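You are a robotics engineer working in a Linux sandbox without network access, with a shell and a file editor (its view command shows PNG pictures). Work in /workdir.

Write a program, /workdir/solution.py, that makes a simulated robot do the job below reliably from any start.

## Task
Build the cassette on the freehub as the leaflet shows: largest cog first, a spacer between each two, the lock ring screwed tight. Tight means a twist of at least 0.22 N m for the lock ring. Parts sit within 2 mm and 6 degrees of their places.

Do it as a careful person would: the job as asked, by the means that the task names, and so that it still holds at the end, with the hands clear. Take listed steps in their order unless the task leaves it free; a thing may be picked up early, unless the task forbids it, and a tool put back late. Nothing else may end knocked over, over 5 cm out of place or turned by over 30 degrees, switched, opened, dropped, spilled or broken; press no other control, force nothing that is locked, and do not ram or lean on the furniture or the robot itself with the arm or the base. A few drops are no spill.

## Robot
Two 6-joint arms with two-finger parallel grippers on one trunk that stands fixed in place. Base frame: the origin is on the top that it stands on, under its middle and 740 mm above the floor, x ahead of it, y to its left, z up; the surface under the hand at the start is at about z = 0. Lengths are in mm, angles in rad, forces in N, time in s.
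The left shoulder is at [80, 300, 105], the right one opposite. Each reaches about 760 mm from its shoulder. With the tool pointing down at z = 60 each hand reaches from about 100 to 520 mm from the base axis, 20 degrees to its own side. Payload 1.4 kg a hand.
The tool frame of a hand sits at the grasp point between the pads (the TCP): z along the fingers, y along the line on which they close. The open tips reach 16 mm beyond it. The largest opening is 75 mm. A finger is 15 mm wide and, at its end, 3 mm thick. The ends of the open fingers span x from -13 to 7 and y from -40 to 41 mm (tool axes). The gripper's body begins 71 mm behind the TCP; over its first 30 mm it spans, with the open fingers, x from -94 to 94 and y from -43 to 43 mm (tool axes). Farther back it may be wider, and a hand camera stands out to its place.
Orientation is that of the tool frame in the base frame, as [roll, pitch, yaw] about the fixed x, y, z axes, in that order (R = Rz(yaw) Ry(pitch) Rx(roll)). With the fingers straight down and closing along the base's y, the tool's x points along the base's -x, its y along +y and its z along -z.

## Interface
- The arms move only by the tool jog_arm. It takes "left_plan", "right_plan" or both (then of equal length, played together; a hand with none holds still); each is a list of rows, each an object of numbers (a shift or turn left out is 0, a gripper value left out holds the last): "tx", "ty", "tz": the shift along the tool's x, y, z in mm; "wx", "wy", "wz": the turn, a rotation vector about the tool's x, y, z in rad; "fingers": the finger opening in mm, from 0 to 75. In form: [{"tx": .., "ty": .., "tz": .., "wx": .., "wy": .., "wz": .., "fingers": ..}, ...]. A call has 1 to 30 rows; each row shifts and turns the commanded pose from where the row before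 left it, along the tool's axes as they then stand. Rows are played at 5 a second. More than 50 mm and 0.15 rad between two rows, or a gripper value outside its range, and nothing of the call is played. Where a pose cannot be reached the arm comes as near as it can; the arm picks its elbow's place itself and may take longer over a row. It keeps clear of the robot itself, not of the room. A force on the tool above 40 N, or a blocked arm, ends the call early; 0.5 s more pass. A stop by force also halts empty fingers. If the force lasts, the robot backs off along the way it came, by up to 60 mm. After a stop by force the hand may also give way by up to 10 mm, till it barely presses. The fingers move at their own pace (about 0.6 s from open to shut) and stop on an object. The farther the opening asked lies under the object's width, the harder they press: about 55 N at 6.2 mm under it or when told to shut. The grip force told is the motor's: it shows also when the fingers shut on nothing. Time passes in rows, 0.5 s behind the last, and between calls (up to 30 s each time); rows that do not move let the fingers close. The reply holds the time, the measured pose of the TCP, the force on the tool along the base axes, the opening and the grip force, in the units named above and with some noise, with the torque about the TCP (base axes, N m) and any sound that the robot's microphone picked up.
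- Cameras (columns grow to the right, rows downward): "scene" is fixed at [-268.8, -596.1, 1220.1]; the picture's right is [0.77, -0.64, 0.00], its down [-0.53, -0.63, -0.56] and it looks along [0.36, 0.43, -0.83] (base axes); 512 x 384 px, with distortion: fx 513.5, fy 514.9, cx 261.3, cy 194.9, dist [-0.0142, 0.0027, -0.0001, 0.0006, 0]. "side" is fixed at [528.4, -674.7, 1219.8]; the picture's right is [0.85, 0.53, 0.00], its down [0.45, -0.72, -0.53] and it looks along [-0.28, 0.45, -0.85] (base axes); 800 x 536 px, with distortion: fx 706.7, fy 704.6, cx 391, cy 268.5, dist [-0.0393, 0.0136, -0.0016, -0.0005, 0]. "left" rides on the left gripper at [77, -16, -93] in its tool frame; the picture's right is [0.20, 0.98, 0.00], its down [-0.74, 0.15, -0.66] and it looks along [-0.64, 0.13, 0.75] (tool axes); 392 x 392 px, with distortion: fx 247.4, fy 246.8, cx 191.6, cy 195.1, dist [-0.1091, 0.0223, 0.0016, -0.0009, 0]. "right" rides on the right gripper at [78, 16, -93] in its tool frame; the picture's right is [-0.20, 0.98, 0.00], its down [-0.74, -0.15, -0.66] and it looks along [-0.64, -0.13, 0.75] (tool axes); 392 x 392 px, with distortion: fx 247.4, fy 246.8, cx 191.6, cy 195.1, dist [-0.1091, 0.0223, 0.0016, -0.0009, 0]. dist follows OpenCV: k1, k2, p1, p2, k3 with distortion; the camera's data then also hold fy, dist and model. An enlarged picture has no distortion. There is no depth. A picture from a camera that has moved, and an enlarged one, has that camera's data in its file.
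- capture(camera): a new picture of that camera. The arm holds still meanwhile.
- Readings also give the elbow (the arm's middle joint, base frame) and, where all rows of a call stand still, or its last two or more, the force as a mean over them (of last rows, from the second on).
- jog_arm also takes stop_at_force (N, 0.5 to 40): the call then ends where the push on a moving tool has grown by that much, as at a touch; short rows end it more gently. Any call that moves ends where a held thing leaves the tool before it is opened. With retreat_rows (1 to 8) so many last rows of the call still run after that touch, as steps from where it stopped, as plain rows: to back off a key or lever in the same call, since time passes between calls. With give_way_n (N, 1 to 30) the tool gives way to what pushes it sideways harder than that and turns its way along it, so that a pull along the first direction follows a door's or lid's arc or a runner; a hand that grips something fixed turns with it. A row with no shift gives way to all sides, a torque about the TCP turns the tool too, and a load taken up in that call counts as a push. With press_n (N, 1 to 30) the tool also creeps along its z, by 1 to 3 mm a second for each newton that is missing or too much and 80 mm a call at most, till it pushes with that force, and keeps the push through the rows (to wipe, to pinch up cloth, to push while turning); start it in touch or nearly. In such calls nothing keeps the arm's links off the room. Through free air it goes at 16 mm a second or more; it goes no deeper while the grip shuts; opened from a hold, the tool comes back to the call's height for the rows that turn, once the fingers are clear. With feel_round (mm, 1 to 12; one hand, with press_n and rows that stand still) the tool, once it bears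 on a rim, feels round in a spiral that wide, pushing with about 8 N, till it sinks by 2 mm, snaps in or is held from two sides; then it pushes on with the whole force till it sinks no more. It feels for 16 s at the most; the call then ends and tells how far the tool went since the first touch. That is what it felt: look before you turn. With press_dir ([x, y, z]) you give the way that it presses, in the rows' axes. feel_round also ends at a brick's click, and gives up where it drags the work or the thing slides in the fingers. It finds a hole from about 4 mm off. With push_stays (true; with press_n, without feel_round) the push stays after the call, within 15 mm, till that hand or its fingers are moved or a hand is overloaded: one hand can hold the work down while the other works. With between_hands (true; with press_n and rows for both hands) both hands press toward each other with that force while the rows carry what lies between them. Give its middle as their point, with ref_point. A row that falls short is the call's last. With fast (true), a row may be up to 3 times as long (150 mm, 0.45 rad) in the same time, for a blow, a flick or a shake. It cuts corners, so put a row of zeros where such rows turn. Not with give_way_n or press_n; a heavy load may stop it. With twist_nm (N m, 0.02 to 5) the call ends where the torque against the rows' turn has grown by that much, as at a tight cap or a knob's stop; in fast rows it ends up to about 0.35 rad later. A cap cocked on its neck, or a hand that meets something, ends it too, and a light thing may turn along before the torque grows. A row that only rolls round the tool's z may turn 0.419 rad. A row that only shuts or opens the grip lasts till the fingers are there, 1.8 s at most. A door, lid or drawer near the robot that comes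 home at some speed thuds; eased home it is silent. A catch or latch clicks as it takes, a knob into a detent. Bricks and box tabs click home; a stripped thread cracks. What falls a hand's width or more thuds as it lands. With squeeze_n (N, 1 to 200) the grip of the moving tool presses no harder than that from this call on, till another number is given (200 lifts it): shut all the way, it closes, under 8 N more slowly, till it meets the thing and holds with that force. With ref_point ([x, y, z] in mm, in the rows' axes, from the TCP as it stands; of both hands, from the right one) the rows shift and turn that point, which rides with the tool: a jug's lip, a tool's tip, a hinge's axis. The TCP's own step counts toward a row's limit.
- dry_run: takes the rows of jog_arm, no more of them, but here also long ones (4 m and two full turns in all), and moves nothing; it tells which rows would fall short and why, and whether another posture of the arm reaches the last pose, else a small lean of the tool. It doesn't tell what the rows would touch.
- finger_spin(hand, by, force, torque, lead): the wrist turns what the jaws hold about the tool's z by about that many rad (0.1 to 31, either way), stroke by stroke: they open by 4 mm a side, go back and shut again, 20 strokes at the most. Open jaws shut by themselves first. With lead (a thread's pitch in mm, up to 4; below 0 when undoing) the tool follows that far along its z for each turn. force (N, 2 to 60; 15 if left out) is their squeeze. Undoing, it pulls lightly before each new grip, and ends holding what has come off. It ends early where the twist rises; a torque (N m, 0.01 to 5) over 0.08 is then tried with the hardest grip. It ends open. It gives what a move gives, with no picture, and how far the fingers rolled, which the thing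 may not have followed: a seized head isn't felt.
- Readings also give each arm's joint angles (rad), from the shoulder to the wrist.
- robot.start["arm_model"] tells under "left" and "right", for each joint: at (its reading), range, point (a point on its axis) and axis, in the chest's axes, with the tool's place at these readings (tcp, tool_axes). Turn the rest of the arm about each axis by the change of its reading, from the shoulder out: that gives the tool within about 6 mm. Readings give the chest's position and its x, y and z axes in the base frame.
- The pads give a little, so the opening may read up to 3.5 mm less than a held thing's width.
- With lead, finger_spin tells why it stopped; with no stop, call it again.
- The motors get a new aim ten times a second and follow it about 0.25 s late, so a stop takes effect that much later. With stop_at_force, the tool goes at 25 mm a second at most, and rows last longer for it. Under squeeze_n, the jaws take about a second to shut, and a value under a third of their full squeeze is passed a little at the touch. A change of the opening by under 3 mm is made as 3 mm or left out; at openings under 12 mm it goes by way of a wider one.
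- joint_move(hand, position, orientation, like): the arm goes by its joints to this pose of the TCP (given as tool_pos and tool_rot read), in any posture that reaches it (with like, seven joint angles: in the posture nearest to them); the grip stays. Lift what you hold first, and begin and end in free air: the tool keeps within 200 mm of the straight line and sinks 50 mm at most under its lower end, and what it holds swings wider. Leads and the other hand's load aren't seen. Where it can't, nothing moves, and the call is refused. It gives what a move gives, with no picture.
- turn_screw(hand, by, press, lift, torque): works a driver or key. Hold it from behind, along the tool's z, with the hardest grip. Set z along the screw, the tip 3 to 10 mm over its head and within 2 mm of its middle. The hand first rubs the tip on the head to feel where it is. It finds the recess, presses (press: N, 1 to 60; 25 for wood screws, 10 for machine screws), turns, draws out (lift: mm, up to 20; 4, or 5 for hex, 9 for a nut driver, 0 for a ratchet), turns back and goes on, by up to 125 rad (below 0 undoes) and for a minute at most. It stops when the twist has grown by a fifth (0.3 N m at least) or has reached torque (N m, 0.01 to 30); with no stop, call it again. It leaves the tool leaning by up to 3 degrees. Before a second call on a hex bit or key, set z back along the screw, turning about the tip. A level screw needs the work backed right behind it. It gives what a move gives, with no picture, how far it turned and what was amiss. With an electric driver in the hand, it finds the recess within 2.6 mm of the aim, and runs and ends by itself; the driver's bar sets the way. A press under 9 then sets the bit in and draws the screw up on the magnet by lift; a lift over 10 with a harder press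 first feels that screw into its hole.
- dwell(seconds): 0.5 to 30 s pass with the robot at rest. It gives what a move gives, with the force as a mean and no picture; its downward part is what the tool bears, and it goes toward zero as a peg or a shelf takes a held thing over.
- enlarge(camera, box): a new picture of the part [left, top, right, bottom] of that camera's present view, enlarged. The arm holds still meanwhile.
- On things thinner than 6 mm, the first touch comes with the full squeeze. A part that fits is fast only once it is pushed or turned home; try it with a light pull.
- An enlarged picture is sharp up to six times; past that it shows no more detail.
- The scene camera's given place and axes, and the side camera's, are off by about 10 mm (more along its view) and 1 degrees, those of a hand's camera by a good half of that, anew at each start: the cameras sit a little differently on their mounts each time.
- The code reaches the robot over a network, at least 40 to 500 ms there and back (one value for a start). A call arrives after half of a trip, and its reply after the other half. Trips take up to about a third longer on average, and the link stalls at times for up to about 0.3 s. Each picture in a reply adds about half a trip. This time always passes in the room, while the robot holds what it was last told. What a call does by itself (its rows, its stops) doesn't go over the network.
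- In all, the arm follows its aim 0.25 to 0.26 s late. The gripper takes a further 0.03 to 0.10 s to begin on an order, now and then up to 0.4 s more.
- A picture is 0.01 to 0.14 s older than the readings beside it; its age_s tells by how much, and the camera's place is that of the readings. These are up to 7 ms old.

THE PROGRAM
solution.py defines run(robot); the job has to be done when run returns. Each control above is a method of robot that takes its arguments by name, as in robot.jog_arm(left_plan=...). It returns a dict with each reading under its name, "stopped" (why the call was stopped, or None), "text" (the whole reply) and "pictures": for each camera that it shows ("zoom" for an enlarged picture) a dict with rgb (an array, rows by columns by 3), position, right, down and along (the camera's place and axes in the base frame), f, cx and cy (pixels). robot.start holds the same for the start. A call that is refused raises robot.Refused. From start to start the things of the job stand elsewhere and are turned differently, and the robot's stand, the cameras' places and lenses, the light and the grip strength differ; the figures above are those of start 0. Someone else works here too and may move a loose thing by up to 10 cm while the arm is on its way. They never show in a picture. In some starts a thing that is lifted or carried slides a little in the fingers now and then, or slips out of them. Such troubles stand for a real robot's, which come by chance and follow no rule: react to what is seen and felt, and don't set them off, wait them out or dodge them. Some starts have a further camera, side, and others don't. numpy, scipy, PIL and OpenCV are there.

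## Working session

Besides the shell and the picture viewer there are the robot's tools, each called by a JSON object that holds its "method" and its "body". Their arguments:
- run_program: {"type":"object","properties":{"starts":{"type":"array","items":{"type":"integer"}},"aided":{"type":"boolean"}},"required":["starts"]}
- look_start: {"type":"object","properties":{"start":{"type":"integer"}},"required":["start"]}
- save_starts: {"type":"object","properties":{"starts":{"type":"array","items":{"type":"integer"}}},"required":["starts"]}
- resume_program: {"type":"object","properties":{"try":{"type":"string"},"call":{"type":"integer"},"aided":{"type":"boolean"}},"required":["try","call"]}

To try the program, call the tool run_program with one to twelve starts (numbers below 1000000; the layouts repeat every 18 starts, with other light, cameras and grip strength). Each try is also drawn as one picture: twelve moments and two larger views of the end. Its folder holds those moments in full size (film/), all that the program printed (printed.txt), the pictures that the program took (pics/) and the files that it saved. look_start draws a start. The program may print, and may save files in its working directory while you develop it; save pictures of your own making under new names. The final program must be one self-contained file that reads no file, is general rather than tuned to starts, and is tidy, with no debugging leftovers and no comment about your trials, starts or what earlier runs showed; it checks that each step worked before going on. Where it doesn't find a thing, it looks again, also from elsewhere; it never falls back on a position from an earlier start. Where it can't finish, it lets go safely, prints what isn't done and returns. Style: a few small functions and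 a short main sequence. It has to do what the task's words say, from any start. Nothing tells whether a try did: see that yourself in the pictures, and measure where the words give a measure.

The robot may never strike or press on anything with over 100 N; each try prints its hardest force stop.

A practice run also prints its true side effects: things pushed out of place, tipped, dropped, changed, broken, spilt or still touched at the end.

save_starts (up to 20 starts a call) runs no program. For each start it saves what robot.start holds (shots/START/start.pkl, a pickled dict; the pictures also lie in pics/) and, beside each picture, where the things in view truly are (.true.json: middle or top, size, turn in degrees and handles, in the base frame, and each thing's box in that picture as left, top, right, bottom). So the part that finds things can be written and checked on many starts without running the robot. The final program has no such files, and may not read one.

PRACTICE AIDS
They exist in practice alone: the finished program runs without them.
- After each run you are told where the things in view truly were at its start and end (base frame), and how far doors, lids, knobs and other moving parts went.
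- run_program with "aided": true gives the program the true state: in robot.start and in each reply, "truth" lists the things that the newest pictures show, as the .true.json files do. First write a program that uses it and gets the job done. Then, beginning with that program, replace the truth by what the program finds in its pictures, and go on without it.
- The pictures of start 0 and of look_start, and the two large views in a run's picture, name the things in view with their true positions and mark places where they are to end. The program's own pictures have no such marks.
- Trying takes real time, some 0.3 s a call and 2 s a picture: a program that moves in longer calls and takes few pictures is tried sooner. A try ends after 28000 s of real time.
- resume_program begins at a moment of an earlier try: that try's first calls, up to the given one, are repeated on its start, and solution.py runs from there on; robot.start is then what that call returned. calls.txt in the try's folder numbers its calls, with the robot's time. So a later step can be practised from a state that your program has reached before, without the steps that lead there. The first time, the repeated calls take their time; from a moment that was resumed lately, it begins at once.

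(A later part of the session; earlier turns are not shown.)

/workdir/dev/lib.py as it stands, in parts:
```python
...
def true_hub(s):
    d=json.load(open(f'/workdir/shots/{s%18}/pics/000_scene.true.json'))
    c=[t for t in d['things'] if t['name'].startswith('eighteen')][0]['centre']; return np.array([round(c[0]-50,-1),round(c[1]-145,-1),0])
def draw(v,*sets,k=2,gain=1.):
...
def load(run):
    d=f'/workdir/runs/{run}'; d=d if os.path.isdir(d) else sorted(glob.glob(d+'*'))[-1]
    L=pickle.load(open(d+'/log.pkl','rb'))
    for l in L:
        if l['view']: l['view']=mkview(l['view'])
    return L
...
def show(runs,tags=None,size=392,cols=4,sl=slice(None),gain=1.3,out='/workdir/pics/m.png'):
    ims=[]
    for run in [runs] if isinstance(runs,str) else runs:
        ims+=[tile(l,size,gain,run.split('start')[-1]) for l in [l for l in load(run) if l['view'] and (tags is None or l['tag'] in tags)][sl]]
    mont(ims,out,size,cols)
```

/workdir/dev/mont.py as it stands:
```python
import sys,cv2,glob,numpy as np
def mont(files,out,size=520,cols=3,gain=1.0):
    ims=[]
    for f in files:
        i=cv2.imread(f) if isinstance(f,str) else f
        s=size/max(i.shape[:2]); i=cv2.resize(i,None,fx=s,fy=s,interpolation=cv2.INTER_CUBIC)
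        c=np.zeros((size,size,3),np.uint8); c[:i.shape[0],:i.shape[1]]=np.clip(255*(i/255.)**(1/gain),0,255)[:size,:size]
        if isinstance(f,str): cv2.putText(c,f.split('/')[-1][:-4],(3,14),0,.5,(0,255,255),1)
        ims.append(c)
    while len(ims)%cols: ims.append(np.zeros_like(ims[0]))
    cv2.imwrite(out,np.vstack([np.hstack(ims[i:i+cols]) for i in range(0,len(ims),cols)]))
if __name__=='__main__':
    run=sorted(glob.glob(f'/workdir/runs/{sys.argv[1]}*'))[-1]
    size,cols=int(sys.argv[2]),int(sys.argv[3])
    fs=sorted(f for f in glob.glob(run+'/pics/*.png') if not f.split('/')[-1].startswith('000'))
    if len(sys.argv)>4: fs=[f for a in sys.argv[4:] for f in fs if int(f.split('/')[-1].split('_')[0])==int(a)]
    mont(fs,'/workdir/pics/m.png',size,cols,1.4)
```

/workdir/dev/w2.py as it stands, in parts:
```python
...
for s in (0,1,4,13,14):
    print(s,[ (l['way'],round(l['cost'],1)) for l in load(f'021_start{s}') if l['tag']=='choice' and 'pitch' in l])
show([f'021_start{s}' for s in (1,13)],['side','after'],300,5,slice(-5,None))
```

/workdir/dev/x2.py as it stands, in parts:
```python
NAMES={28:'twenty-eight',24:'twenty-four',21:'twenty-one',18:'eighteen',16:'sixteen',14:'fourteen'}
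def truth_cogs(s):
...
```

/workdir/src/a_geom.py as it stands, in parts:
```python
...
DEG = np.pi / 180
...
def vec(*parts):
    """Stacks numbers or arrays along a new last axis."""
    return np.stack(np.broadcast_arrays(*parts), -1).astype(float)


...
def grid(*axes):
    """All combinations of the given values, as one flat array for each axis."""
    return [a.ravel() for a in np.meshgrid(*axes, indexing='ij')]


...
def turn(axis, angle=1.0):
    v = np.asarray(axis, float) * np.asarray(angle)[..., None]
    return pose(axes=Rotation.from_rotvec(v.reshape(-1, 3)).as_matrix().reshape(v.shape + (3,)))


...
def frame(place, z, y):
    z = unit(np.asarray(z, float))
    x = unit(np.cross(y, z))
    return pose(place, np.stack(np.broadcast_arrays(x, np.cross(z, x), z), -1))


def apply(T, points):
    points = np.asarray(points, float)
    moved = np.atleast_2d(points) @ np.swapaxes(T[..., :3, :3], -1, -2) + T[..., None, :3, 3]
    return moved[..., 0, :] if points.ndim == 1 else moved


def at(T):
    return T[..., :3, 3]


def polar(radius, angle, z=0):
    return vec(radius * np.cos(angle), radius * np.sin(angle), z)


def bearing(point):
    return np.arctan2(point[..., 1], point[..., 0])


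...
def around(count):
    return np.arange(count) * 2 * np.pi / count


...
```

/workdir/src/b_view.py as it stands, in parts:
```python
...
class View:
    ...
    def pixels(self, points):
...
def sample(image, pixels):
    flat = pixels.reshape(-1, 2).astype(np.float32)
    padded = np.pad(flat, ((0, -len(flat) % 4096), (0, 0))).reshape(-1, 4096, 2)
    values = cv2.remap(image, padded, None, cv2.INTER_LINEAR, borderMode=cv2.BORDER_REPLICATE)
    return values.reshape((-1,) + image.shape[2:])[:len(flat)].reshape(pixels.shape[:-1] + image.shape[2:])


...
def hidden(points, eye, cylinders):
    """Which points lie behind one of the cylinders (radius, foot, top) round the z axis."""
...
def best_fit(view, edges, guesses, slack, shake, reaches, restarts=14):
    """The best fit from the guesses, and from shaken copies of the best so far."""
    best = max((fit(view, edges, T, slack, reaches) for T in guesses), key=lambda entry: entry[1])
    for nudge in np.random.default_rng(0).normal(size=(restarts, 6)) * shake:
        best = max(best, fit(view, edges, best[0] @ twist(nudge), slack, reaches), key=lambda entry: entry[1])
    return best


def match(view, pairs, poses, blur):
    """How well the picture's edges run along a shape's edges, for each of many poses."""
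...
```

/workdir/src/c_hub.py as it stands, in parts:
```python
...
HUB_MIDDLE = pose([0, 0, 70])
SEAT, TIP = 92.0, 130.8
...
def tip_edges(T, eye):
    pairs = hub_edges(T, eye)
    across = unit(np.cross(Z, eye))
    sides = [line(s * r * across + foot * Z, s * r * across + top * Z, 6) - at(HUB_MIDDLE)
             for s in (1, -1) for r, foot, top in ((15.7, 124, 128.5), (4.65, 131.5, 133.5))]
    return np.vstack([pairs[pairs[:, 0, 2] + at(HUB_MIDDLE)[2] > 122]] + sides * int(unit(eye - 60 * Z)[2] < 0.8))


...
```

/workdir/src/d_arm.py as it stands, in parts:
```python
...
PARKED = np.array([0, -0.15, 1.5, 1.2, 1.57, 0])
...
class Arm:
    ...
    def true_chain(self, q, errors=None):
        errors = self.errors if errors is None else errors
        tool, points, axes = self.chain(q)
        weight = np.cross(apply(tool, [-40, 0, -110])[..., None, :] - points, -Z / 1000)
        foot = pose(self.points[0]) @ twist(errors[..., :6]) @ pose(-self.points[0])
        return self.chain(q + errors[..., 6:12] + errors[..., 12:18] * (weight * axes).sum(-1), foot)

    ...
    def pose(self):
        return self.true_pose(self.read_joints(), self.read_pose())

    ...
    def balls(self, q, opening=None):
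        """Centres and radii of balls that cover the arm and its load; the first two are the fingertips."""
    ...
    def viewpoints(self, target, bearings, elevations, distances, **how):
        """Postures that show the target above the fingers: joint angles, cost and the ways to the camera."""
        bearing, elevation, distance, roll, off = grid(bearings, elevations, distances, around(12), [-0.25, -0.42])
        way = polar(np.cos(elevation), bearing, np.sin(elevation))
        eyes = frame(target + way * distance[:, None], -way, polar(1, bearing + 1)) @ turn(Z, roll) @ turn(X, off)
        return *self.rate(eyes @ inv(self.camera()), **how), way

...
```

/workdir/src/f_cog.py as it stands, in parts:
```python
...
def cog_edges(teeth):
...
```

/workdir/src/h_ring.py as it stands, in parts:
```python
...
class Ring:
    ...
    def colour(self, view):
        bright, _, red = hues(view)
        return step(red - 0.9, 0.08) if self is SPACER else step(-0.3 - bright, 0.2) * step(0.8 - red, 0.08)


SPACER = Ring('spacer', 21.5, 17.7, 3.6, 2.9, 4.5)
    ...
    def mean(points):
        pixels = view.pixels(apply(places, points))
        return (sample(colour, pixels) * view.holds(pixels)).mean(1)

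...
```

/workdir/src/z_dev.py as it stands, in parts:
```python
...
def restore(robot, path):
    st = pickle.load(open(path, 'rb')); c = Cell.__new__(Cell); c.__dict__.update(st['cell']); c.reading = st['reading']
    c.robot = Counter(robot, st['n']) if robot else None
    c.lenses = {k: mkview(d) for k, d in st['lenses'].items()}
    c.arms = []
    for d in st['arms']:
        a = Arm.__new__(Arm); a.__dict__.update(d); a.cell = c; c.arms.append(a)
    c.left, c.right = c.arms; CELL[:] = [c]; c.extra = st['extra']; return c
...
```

```bash
cd /workdir; cut -c1-330 runs/022_start2/dev.txt; cd dev; python3 - <<'E'
from lib import *
show('022',['there','scene'],450,2)
D=pickle.load(open('../runs/022_start2/fr.pkl','rb'))
for k in (0,1,10,11):
    print(k)
    for a,n,q in D[7*k:7*k+7]: print(((a-q)*1e3).round(),((n-q)*1e3).round())
E
```

```text
[510] ring {'T': [-21.2, -337.6, 12.6, 2.4, -11.4, -0.0], 'score': 0.81, 'share': 0.88}
[ 0.13 -0.46  2.46  0.85  1.1  -1.49]
jog_arm 30 aim [ 0.13 -0.46  2.46  0.85  1.1  -1.49] read [ 0.11 -0.63  2.43  0.91  1.1  -0.07] None []
jog_arm 7 aim [ 0.13 -0.46  2.46  0.85  1.1  -1.49] read [ 0.11 -0.63  2.43  0.91  1.1  -0.07] None []
[512] lead {'side': 'right', 'd': [48.22, -27.23, -40.56]}
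joint_move 0 aim [ 0.13 -0.46  2.46  0.85  1.1  -1.49] read [ 0.13 -0.47  2.46  0.85  1.09 -1.49] None []
[514] there {}
[515] scene {}
0 [np.float64(2.7), np.float64(2.4), np.float64(1.7), np.float64(0.3), np.float64(0.7), np.float64(0.3), np.float64(0.9)]
1 [np.float64(3.6), np.float64(2.0), np.float64(2.0), np.float64(2.3), np.float64(2.4), np.float64(1.5), np.float64(1.2)]
2.5 [np.float64(0.9), np.float64(3.4), np.float64(2.9), np.float64(0.8), np.float64(2.7), np.float64(3.9), np.float64(1.8)]
0 [np.float64(5.9), np.float64(0.7), np.float64(1.6), np.float64(1.6), np.float64(1.5), np.float64(1.9), np.float64(1.9)]
1 [np.float64(4.3), np.float64(2.5), np.float64(2.0), np.float64(1.0), np.float64(0.8), np.float64(0.8), np.float64(1.0)]
2.5 [np.float64(3.0), np.float64(1.3), np.float64(1.7), np.float64(1.7), np.float64(2.1), np.float64(0.7), np.float64(0.6)]
0 [np.float64(2.0), np.float64(1.8), np.float64(1.2), np.float64(0.9), np.float64(0.7), np.float64(0.7), np.float64(0.2)]
1 [np.float64(2.8), np.float64(1.9), np.float64(1.9), np.float64(3.9), np.float64(2.6), np.float64(1.6), np.float64(1.5)]
2.5 [np.float64(5.0), np.float64(3.1), np.float64(4.9), np.float64(0.7), np.float64(1.0), np.float64(2.0), np.float64(2.1)]
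0 [np.float64(2.1), np.float64(1.7), np.float64(4.5), np.float64(2.4), np.float64(2.1), np.float64(1.1), np.float64(1.0)]
1 [np.float64(4.4), np.float64(2.6), np.float64(2.9), np.float64(5.0), np.float64(2.6), np.float64(2.3), np.float64(1.3)]
2.5 [np.float64(8.3), np.float64(5.1), np.float64(2.6), np.float64(0.4), np.float64(1.2), np.float64(0.7), np.float64(2.1)]
0 [np.float64(2.0), np.float64(3.5), np.float64(2.2), np.float64(0.7), np.float64(0.9), np.float64(0.9), np.float64(1.1)]
1 [np.float64(2.0), np.float64(2.6), np.float64(1.7), np.float64(1.1), np.float64(1.5), np.float64(3.2), np.float64(1.9)]
2.5 [np.float64(8.6), np.float64(2.5), np.float64(1.7), np.float64(1.0), np.float64(1.4), np.float64(0.8), np.float64(1.2)]
0 [np.float64(2.3), np.float64(2.1), np.float64(6.0), np.float64(4.0), np.float64(1.1), np.float64(2.3), np.float64(1.7)]
1 [np.float64(1.7), np.float64(1.4), np.float64(1.7), np.float64(1.0), np.float64(2.1), np.float64(2.0), np.float64(5.6)]
2.5 [np.float64(10.8), np.float64(3.6), np.float64(4.8), np.float64(2.7), np.float64(1.8), np.float64(1.1), np.float64(1.2)]
0
[  4.  11.   5.  -7.  -8. -14.] [ 3.  2.  8. -6.  3. -1.]
[  2.  10.  -3.  -2. -11. -12.] [ 1.  2.  7. -5.  1. -3.]
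[  1.   8.  -9.   3. -12.  -9.] [ 1.  2.  5. -5. -3. -3.]
[  0.   6. -14.   8.  -9.  -6.] [-1.  2. -0.  2. -3. -5.]
[  2.   5. -14.   5.  -6.  -0.] [ 1.  2. -0.  2. -3. -3.]
[  1.   3. -13.   3.  -3.   3.] [-1.  2. -0.  2. -3. -3.]
[  3.   2. -13.   1.   1.   6.] [ 1.  2. -4.  2. -3. -0.]
1
[ 4. -1. -4. -4.  6.  6.] [  4.   3. -11.   1.   0.   5.]
[-4. -7. 11. -6.  5. -3.] [ 1.  3.  3. -1.  2.  0.]
[ -4. -12.   8.  -5.   3.  -3.] [ 1.  3.  3. -1.  2.  0.]
[ -6. -18.   3.  -3.  -1.  -4.] [ -1. -11.   3.  -2.   0.   0.]
[-5. -7. -3.  1. -1. -4.] [-3. -9.  3. -2.  0.  0.]
[-2.  2. -8.  5. -1. -5.] [-1. -4.  1.  3.  0. -3.]
[-1.  7. -9.  2. -2. -2.] [-3. -2. -1.  3.  0. -2.]
10
[  2. -11.   4.  -6.  -1.  -2.] [ -1. -10.  -1.  -3.  -1.  -1.]
[ 5.  2.  6.  1.  1. -1.] [  2. -10.   6.  -2.   1.  -1.]
[ 3. 16.  1.  6.  0.  1.] [ 1. -4. 13. -2. -1. -3.]
[  2.  20. -12.  10.   1.   3.] [ 1. 11.  1.  3. -1. -3.]
[  1.   9. -12.   7.   3.   9.] [ 2.  9. -8.  9.  3.  2.]
[-2.  0. -4. -1.  0.  7.] [-1.  9. -8.  7.  1.  2.]
[ -1. -13.   9.  -8.  -1.   2.] [-1.  6. -4.  2.  1.  2.]
11
[  1. -13.   7. -10.  -4.  -4.] [ 10. -30.  24. -18.   5.   7.]
[-14.  21. -22.  12. -13. -15.] [-11.   6.   3.  -4.  -9. -11.]
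[ -3.  16. -25.  16.  -4.  -3.] [-7.  6. -5.  3. -7. -9.]
[  3.   6. -20.  13.   2.   6.] [ 0.  6. -9.  9. -2. -0.]
[  3.  -4. -12.   3.   4.   6.] [ 0.  4. -4. -2.  2.  3.]
[ 1. -7. -8.  5.  2.  4.] [ 0.  3. -2. -2.  0.  3.]
[ -0. -14.  -6.  11.   1.  -3.] [ 0. -4.  2. -2.  0.  1.]
```

View /workdir/pics/m.png

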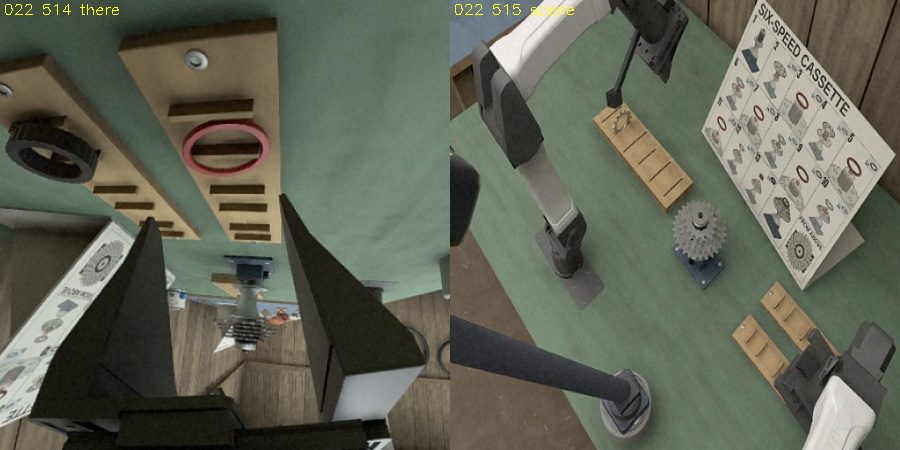

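```bash
cd /workdir/dev; cat > w3.py <<'E'
from lib import *
c=restore(None,'/workdir/runs/021_start2/cp_cog16.pkl'); R=c.right
def own(a,q):
    centres,radii=a.balls(q,59); _,pts,_=a.true_chain(q)
    n=12+9
    segs={'column':np.linspace(pts[0]*[1,1,0],pts[0]*[1,1,0]+110*Z,6),'upper':np.linspace(pts[1],pts[2],10),'fore':np.linspace(pts[2],pts[3],10)}
    return {k:(round((d:=(norm(centres[:n,None]-s,axis=-1)-radii[:n,None])).min()),int(d.min(1).argmin()),int(d.min(0).argmin())) for k,s in segs.items()}
for q in ([0.11,-0.63,2.43,0.91,1.1,-0.07],[0.13,-0.46,2.46,0.85,1.1,-0.07],[0.13,-0.46,2.46,0.85,1.1,-0.6],[0.13,-0.46,2.46,0.85,1.1,-1.49],PARKED):
    q=np.array(q); print(q,own(R,q),at(R.true_chain(q)[0]), R.true_chain(q)[1][:3].round().tolist())
# all postures that worked: sightings
import glob
m=[]
for f in glob.glob('../runs/021*/cp_ready.pkl'):
    c=restore(None,f)
    for a in c.arms:
        for q,_,_ in a.sightings: o=own(a,q); m.append([o[k][0] for k in o])
print(np.sort(np.array(m),0)[:6])
c=restore(None,'/workdir/runs/021_start2/cp_cog16.pkl'); R=c.right
q,cost,way=R.viewpoints(np.array([25,-235,17]),around(12),np.array([60,70])*DEG,[240,280],opening=75); print(q[np.argmin(cost+way[:,0])])
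E
python3 w3.py
```

```text
[ 0.11 -0.63  2.43  0.91  1.1  -0.07] {'column': (57, 20, 5), 'upper': (47, 20, 1), 'fore': (32, 17, 9)} [ -69.75 -309.11   94.68] [[-220.0, -400.0, 62.0], [-201.0, -397.0, 104.0], [-360.0, -411.0, 314.0]]
[ 0.13 -0.46  2.46  0.85  1.1  -0.07] {'column': (57, 20, 5), 'upper': (47, 20, 0), 'fore': (32, 17, 9)} [ -69.32 -306.45   63.78] [[-220.0, -400.0, 62.0], [-201.0, -397.0, 104.0], [-322.0, -408.0, 338.0]]
[ 0.13 -0.46  2.46  0.85  1.1  -0.6 ] {'column': (55, 20, 5), 'upper': (37, 20, 0), 'fore': (32, 17, 9)} [ -58.38 -325.35   56.33] [[-220.0, -400.0, 62.0], [-201.0, -397.0, 104.0], [-322.0, -408.0, 338.0]]
[ 0.13 -0.46  2.46  0.85  1.1  -1.49] {'column': (135, 6, 5), 'upper': (115, 6, 0), 'fore': (32, 17, 9)} [ -23.43 -340.06   55.9 ] [[-220.0, -400.0, 62.0], [-201.0, -397.0, 104.0], [-322.0, -408.0, 338.0]]
[ 0.   -0.15  1.5   1.2   1.57  0.  ] {'column': (230, 20, 5), 'upper': (161, 20, 6), 'fore': (32, 17, 9)} [  71.24 -395.67  251.77] [[-220.0, -400.0, 62.0], [-201.0, -399.0, 104.0], [-246.0, -395.0, 364.0]]
[[118  82  32]
 [120  86  32]
 [131  98  32]
 [140 108  32]
 [141 109  32]
 [143 114  32]]
[ 0.11 -0.82  2.41  0.96  1.12  1.39]
```

```bash
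cd /workdir/dev; cat > w4.py <<'E'
from lib import *
names={28:'twenty-eight',24:'twenty-four',21:'twenty-one',18:'eighteen',16:'sixteen',14:'fourteen'}
def tipfix(view):
    middle, share = best_fit(view, tip_edges, [HUB_MIDDLE], [2, 2, 1.5] + [0.001] * 3, [1, 1, 1, 0, 0, 0], (16, 10, 6, 3, 2), 10)
    return middle @ inv(HUB_MIDDLE), share
ims=[]
for s in (0,1,2,4,13,14):
    for l in load(f'021_start{s}'):
        if l['tag']!='side': continue
        v=l['view']; n=l['teeth']; tr=[t for t in l['truth'] if t['name'].startswith(names[n])] if isinstance(l['truth'],list) else l['truth']
        hub,sh=tipfix(v); base=cog_edges(n)
        def edges(T,eye):
            p=base(T,eye); return p[~hidden(p[:,0],eye,[(17,0,37)])]
        out=[]
        for dz in (0,2,4):
            T,share=best_fit(v,edges,hub@pose(dz*Z)@l['_seat']@turn(Z,np.array([-3,0,3])*DEG),[.7,.7,.5,.01,.01,.05],[0]*6,(5,3,2,2),0)
            out.append((round(share,2),round(at(inv(hub)@T)[2]-at(l['_seat'])[2],1)))
        print(s,n,tr[0]['centre'][2] if tr else None,tr[0]['tilt'] if tr else None,at(hub).round(1),round(sh,2),np.array(out).tolist())
E
python3 w4.py
```

```text
0 28 115.0 14 [1.5 0.5 0.2] 0.91 [[0.15, -0.1], [0.16, 2.0], [0.17, 3.9]]
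0 24 115.0 14 [ 2.2  1.2 -0.1] 0.9 [[0.18, -0.0], [0.18, 1.7], [0.19, 3.7]]
0 21 104.0 0 [1.4 0.1 0.1] 0.9 [[0.79, 0.1], [0.42, 2.0], [0.18, 4.1]]
1 28 115.0 15 [ 1.5 -0.8 -0.1] 0.53 [[0.19, 0.0], [0.2, 1.9], [0.18, 4.1]]
1 24 115.0 15 [ 4.3  4.5 -1. ] 0.45 [[0.2, 0.3], [0.2, 2.2], [0.23, 3.8]]
2 28 93.0 0 [ 1.4  0.1 -3. ] 0.79 [[0.79, 0.3], [0.37, 2.1], [0.19, 3.7]]
2 24 99.0 0 [ 1.8  0.2 -3.3] 0.83 [[0.79, 0.2], [0.38, 1.8], [0.18, 4.0]]
2 21 104.0 0 [2.7 1.8 0.2] 0.55 [[0.18, 0.1], [0.2, 1.9], [0.19, 4.0]]
2 18 110.0 0 [ 1.2  0.3 -2.8] 0.83 [[0.7, -0.3], [0.37, 1.5], [0.17, 3.9]]
2 16 115.0 0 [ 1.1 -0.4 -2.9] 0.85 [[0.73, -0.5], [0.37, 1.4], [0.17, 3.9]]
4 28 93.0 0 [ 0.5  1.3 -2.7] 0.88 [[0.78, 0.2], [0.35, 1.9], [0.17, 3.6]]
4 24 115.0 15 [ 0.4  0.2 -2.5] 0.89 [[0.17, 0.3], [0.24, 2.1], [0.18, 3.9]]
4 21 114.0 14 [1.  1.5 0.9] 0.54 [[0.23, -0.1], [0.25, 1.8], [0.23, 4.1]]
4 18 110.0 0 [ 0.   0.  -2.3] 0.9 [[0.77, -0.1], [0.43, 1.7], [0.17, 3.9]]
13 28 93.0 0 [ 1.8  1.5 -1.9] 0.84 [[0.7, 0.3], [0.36, 2.1], [0.13, 3.6]]
13 24 115.0 15 [ 0.8  0.1 -1.7] 0.9 [[0.15, -0.2], [0.15, 2.4], [0.16, 4.2]]
13 21 115.0 15 [ 0.6 -0.  -1.3] 0.88 [[0.21, -0.0], [0.21, 1.8], [0.25, 4.1]]
14 28 114.0 14 [ 3.1  1.6 -3.4] 0.89 [[0.08, -0.2], [0.1, 2.0], [0.12, 4.0]]
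14 24 99.0 0 [3.9 2.1 0.1] 0.52 [[0.17, -0.1], [0.19, 2.2], [0.2, 3.7]]
14 21 104.0 0 [ 2.6  0.8 -3.4] 0.85 [[0.76, 0.0], [0.42, 1.8], [0.18, 4.0]]
14 18 110.0 0 [ 2.1 -0.1 -3.4] 0.9 [[0.72, -0.2], [0.38, 1.7], [0.17, 4.1]]
14 16 115.0 0 [ 2.   0.6 -3.3] 0.85 [[0.79, -0.5], [0.36, 1.5], [0.22, 4.3]]
14 14 121.0 0 [ 2.2  0.5 -3.3] 0.79 [[0.75, -0.7], [0.33, 1.6], [0.35, 3.9]]
```

```bash
cd /workdir/dev; cat > w5.py <<'E'
from lib import *
import time
def spot_tip(view):
    eye=apply(inv(HUB_MIDDLE),at(view.pose)); pairs=tip_edges(None,eye)
    across = frame(TIP*Z, TIP*Z - at(view.pose), view.pose[:3, 1])[:3, :3]
    places = pose(vec(*grid(np.arange(-8,8.1,.5), np.arange(-8,8.1,.5), [-3, 0, 3])) @ across.T)@HUB_MIDDLE
    best=places[np.argsort(-match(view,pairs,places,1.5))[:40:5]]
    middle, share = best_fit(view, tip_edges, best, [2, 2, 2] + [0.001] * 3, [1, 1, 1, 0, 0, 0], (6, 3, 2), 6)
    return middle @ inv(HUB_MIDDLE), share
for s in (0,1,2,4,13,14):
    o=[];p=[];r=[]
    for l in load(f'021_start{s}'):
        if l['tag']=='side': hub,sh=spot_tip(l['view']); o.append(round(sh,2))
        if l['tag']=='tip': hub,sh=spot_tip(l['view']); p.append((round(sh,2),round(l['share'],2),norm(at(hub@HUB_MIDDLE)-at(l['T'])).round(1)))
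        if l['tag']=='after':
            v=l['view']; hub,sh=spot_tip(v); z=l['stack']+1.8
            def edges(T,eye):
                p=SPACER.edges(T,eye); return p[~hidden(p[:,0],eye,[(17,-3,131-z)])]
            res=[best_fit(v,edges,[hub@pose((z+dz)*Z)],[.7,.7,.5,.01,.01,.05],[0]*6,(5,3,2,2),0) for dz in (0,2)]
            tr=[(t['centre'][2],t['tilt']) for t in l['truth'] if t['name'].startswith('cog sp') and t['centre'][2]>80]
            P=polar(19.6,bearing(at(v.pose))+np.linspace(-1,1,15),z+1.8); red=sample(SPACER.colour(v),v.pixels(apply(hub,P))).mean()
            r.append((round(z),max(tr) if tr else None,round(sh,2),[round(float(x[1]),2) for x in res],round(float(red),2)))
    print(s,np.array(o).tolist()); print('  tip',np.array(p).tolist()); print('  ring',str(r).replace('np.float64',''))
E
time python3 w5.py
```

```text
0 [0.92, 0.9, 0.9]
  tip [[0.66, 0.71, 0.3], [0.64, 0.64, 0.3], [0.64, 0.66, 0.2], [0.58, 0.57, 0.2], [0.64, 0.73, 0.5]]
  ring [(96, (96.0, 0), (0.78), [0.68, 0.43], 0.99), (101, (101.0, 0), (0.75), [0.66, 0.55], 0.99)]
1 [0.91, 0.86]
  tip [[0.71, 0.7, 0.1], [0.63, 0.62, 0.1], [0.68, 0.67, 0.2]]
  ring [(96, (96.0, 0), (0.77), [0.69, 0.48], 0.98)]
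2 [0.78, 0.84, 0.85, 0.82, 0.85]
  tip [[0.68, 0.7, 0.1], [0.62, 0.64, 0.1], [0.71, 0.7, 0.0], [0.63, 0.66, 0.1], [0.73, 0.73, 0.0], [0.61, 0.6, 0.1], [0.72, 0.72, 0.3], [0.72, 0.71, 0.0], [0.73, 0.74, 0.2]]
  ring [(96, (96.0, 0), (0.77), [0.71, 0.4], 0.99), (101, (101.0, 0), (0.76), [0.69, 0.45], 0.99), (107, (107.0, 0), (0.73), [0.7, 0.53], 0.99), (113, (120.0, 19), (0.66), [0.25, 0.31], 0.32)]
4 [0.88, 0.88, 0.85, 0.9]
  tip [[0.66, 0.66, 0.1], [0.52, 0.52, 0.0], [0.74, 0.7, 0.0], [0.58, 0.58, 0.1], [0.75, 0.73, 0.5], [0.61, 0.61, 2.2], [0.73, 0.74, 0.1]]
  ring [(96, (96.0, 0), (0.7), [0.64, 0.56], 0.99), (101, (119.0, 17), (0.71), [0.14, 0.12], 0.0), (107, (107.0, 0), (0.73), [0.67, 0.42], 0.99)]
13 [0.84, 0.9, 0.88]
  tip [[0.61, 0.64, 0.0], [0.62, 0.62, 0.0], [0.63, 0.65, 0.0], [0.57, 0.57, 0.2], [0.7, 0.73, 0.2]]
  ring [(96, (96.0, 0), (0.78), [0.65, 0.55], 0.99), (101, (119.0, 18), (0.63), [0.06, 0.08], 0.0)]
14 [0.9, 0.86, 0.84, 0.89, 0.86, 0.81]
  tip [[0.65, 0.62, 0.4], [0.67, 0.68, 0.2], [0.74, 0.73, 0.3], [0.64, 0.64, 0.0], [0.73, 0.74, 0.1], [0.64, 0.65, 0.0], [0.74, 0.74, 0.0], [0.66, 0.67, 0.1], [0.71, 0.73, 0.1], [0.66, 0.66, 0.2], [0.72, 0.73, 0.3], [0.67, 0.67, 0.0]]
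  ring [(96, (119.0, 19), (0.67), [0.08, 0.08], 0.0), (101, (101.0, 0), (0.75), [0.72, 0.46], 0.99), (107, (120.0, 17), (0.68), [0.11, 0.12], 0.0), (113, (112.0, 0), (0.77), [0.69, 0.44], 0.99), (118, (118.0, 0), (0.74), [0.68, 0.42], 0.98)]
real	0m13.821s
user	0m13.568s
sys	0m0.549s
```

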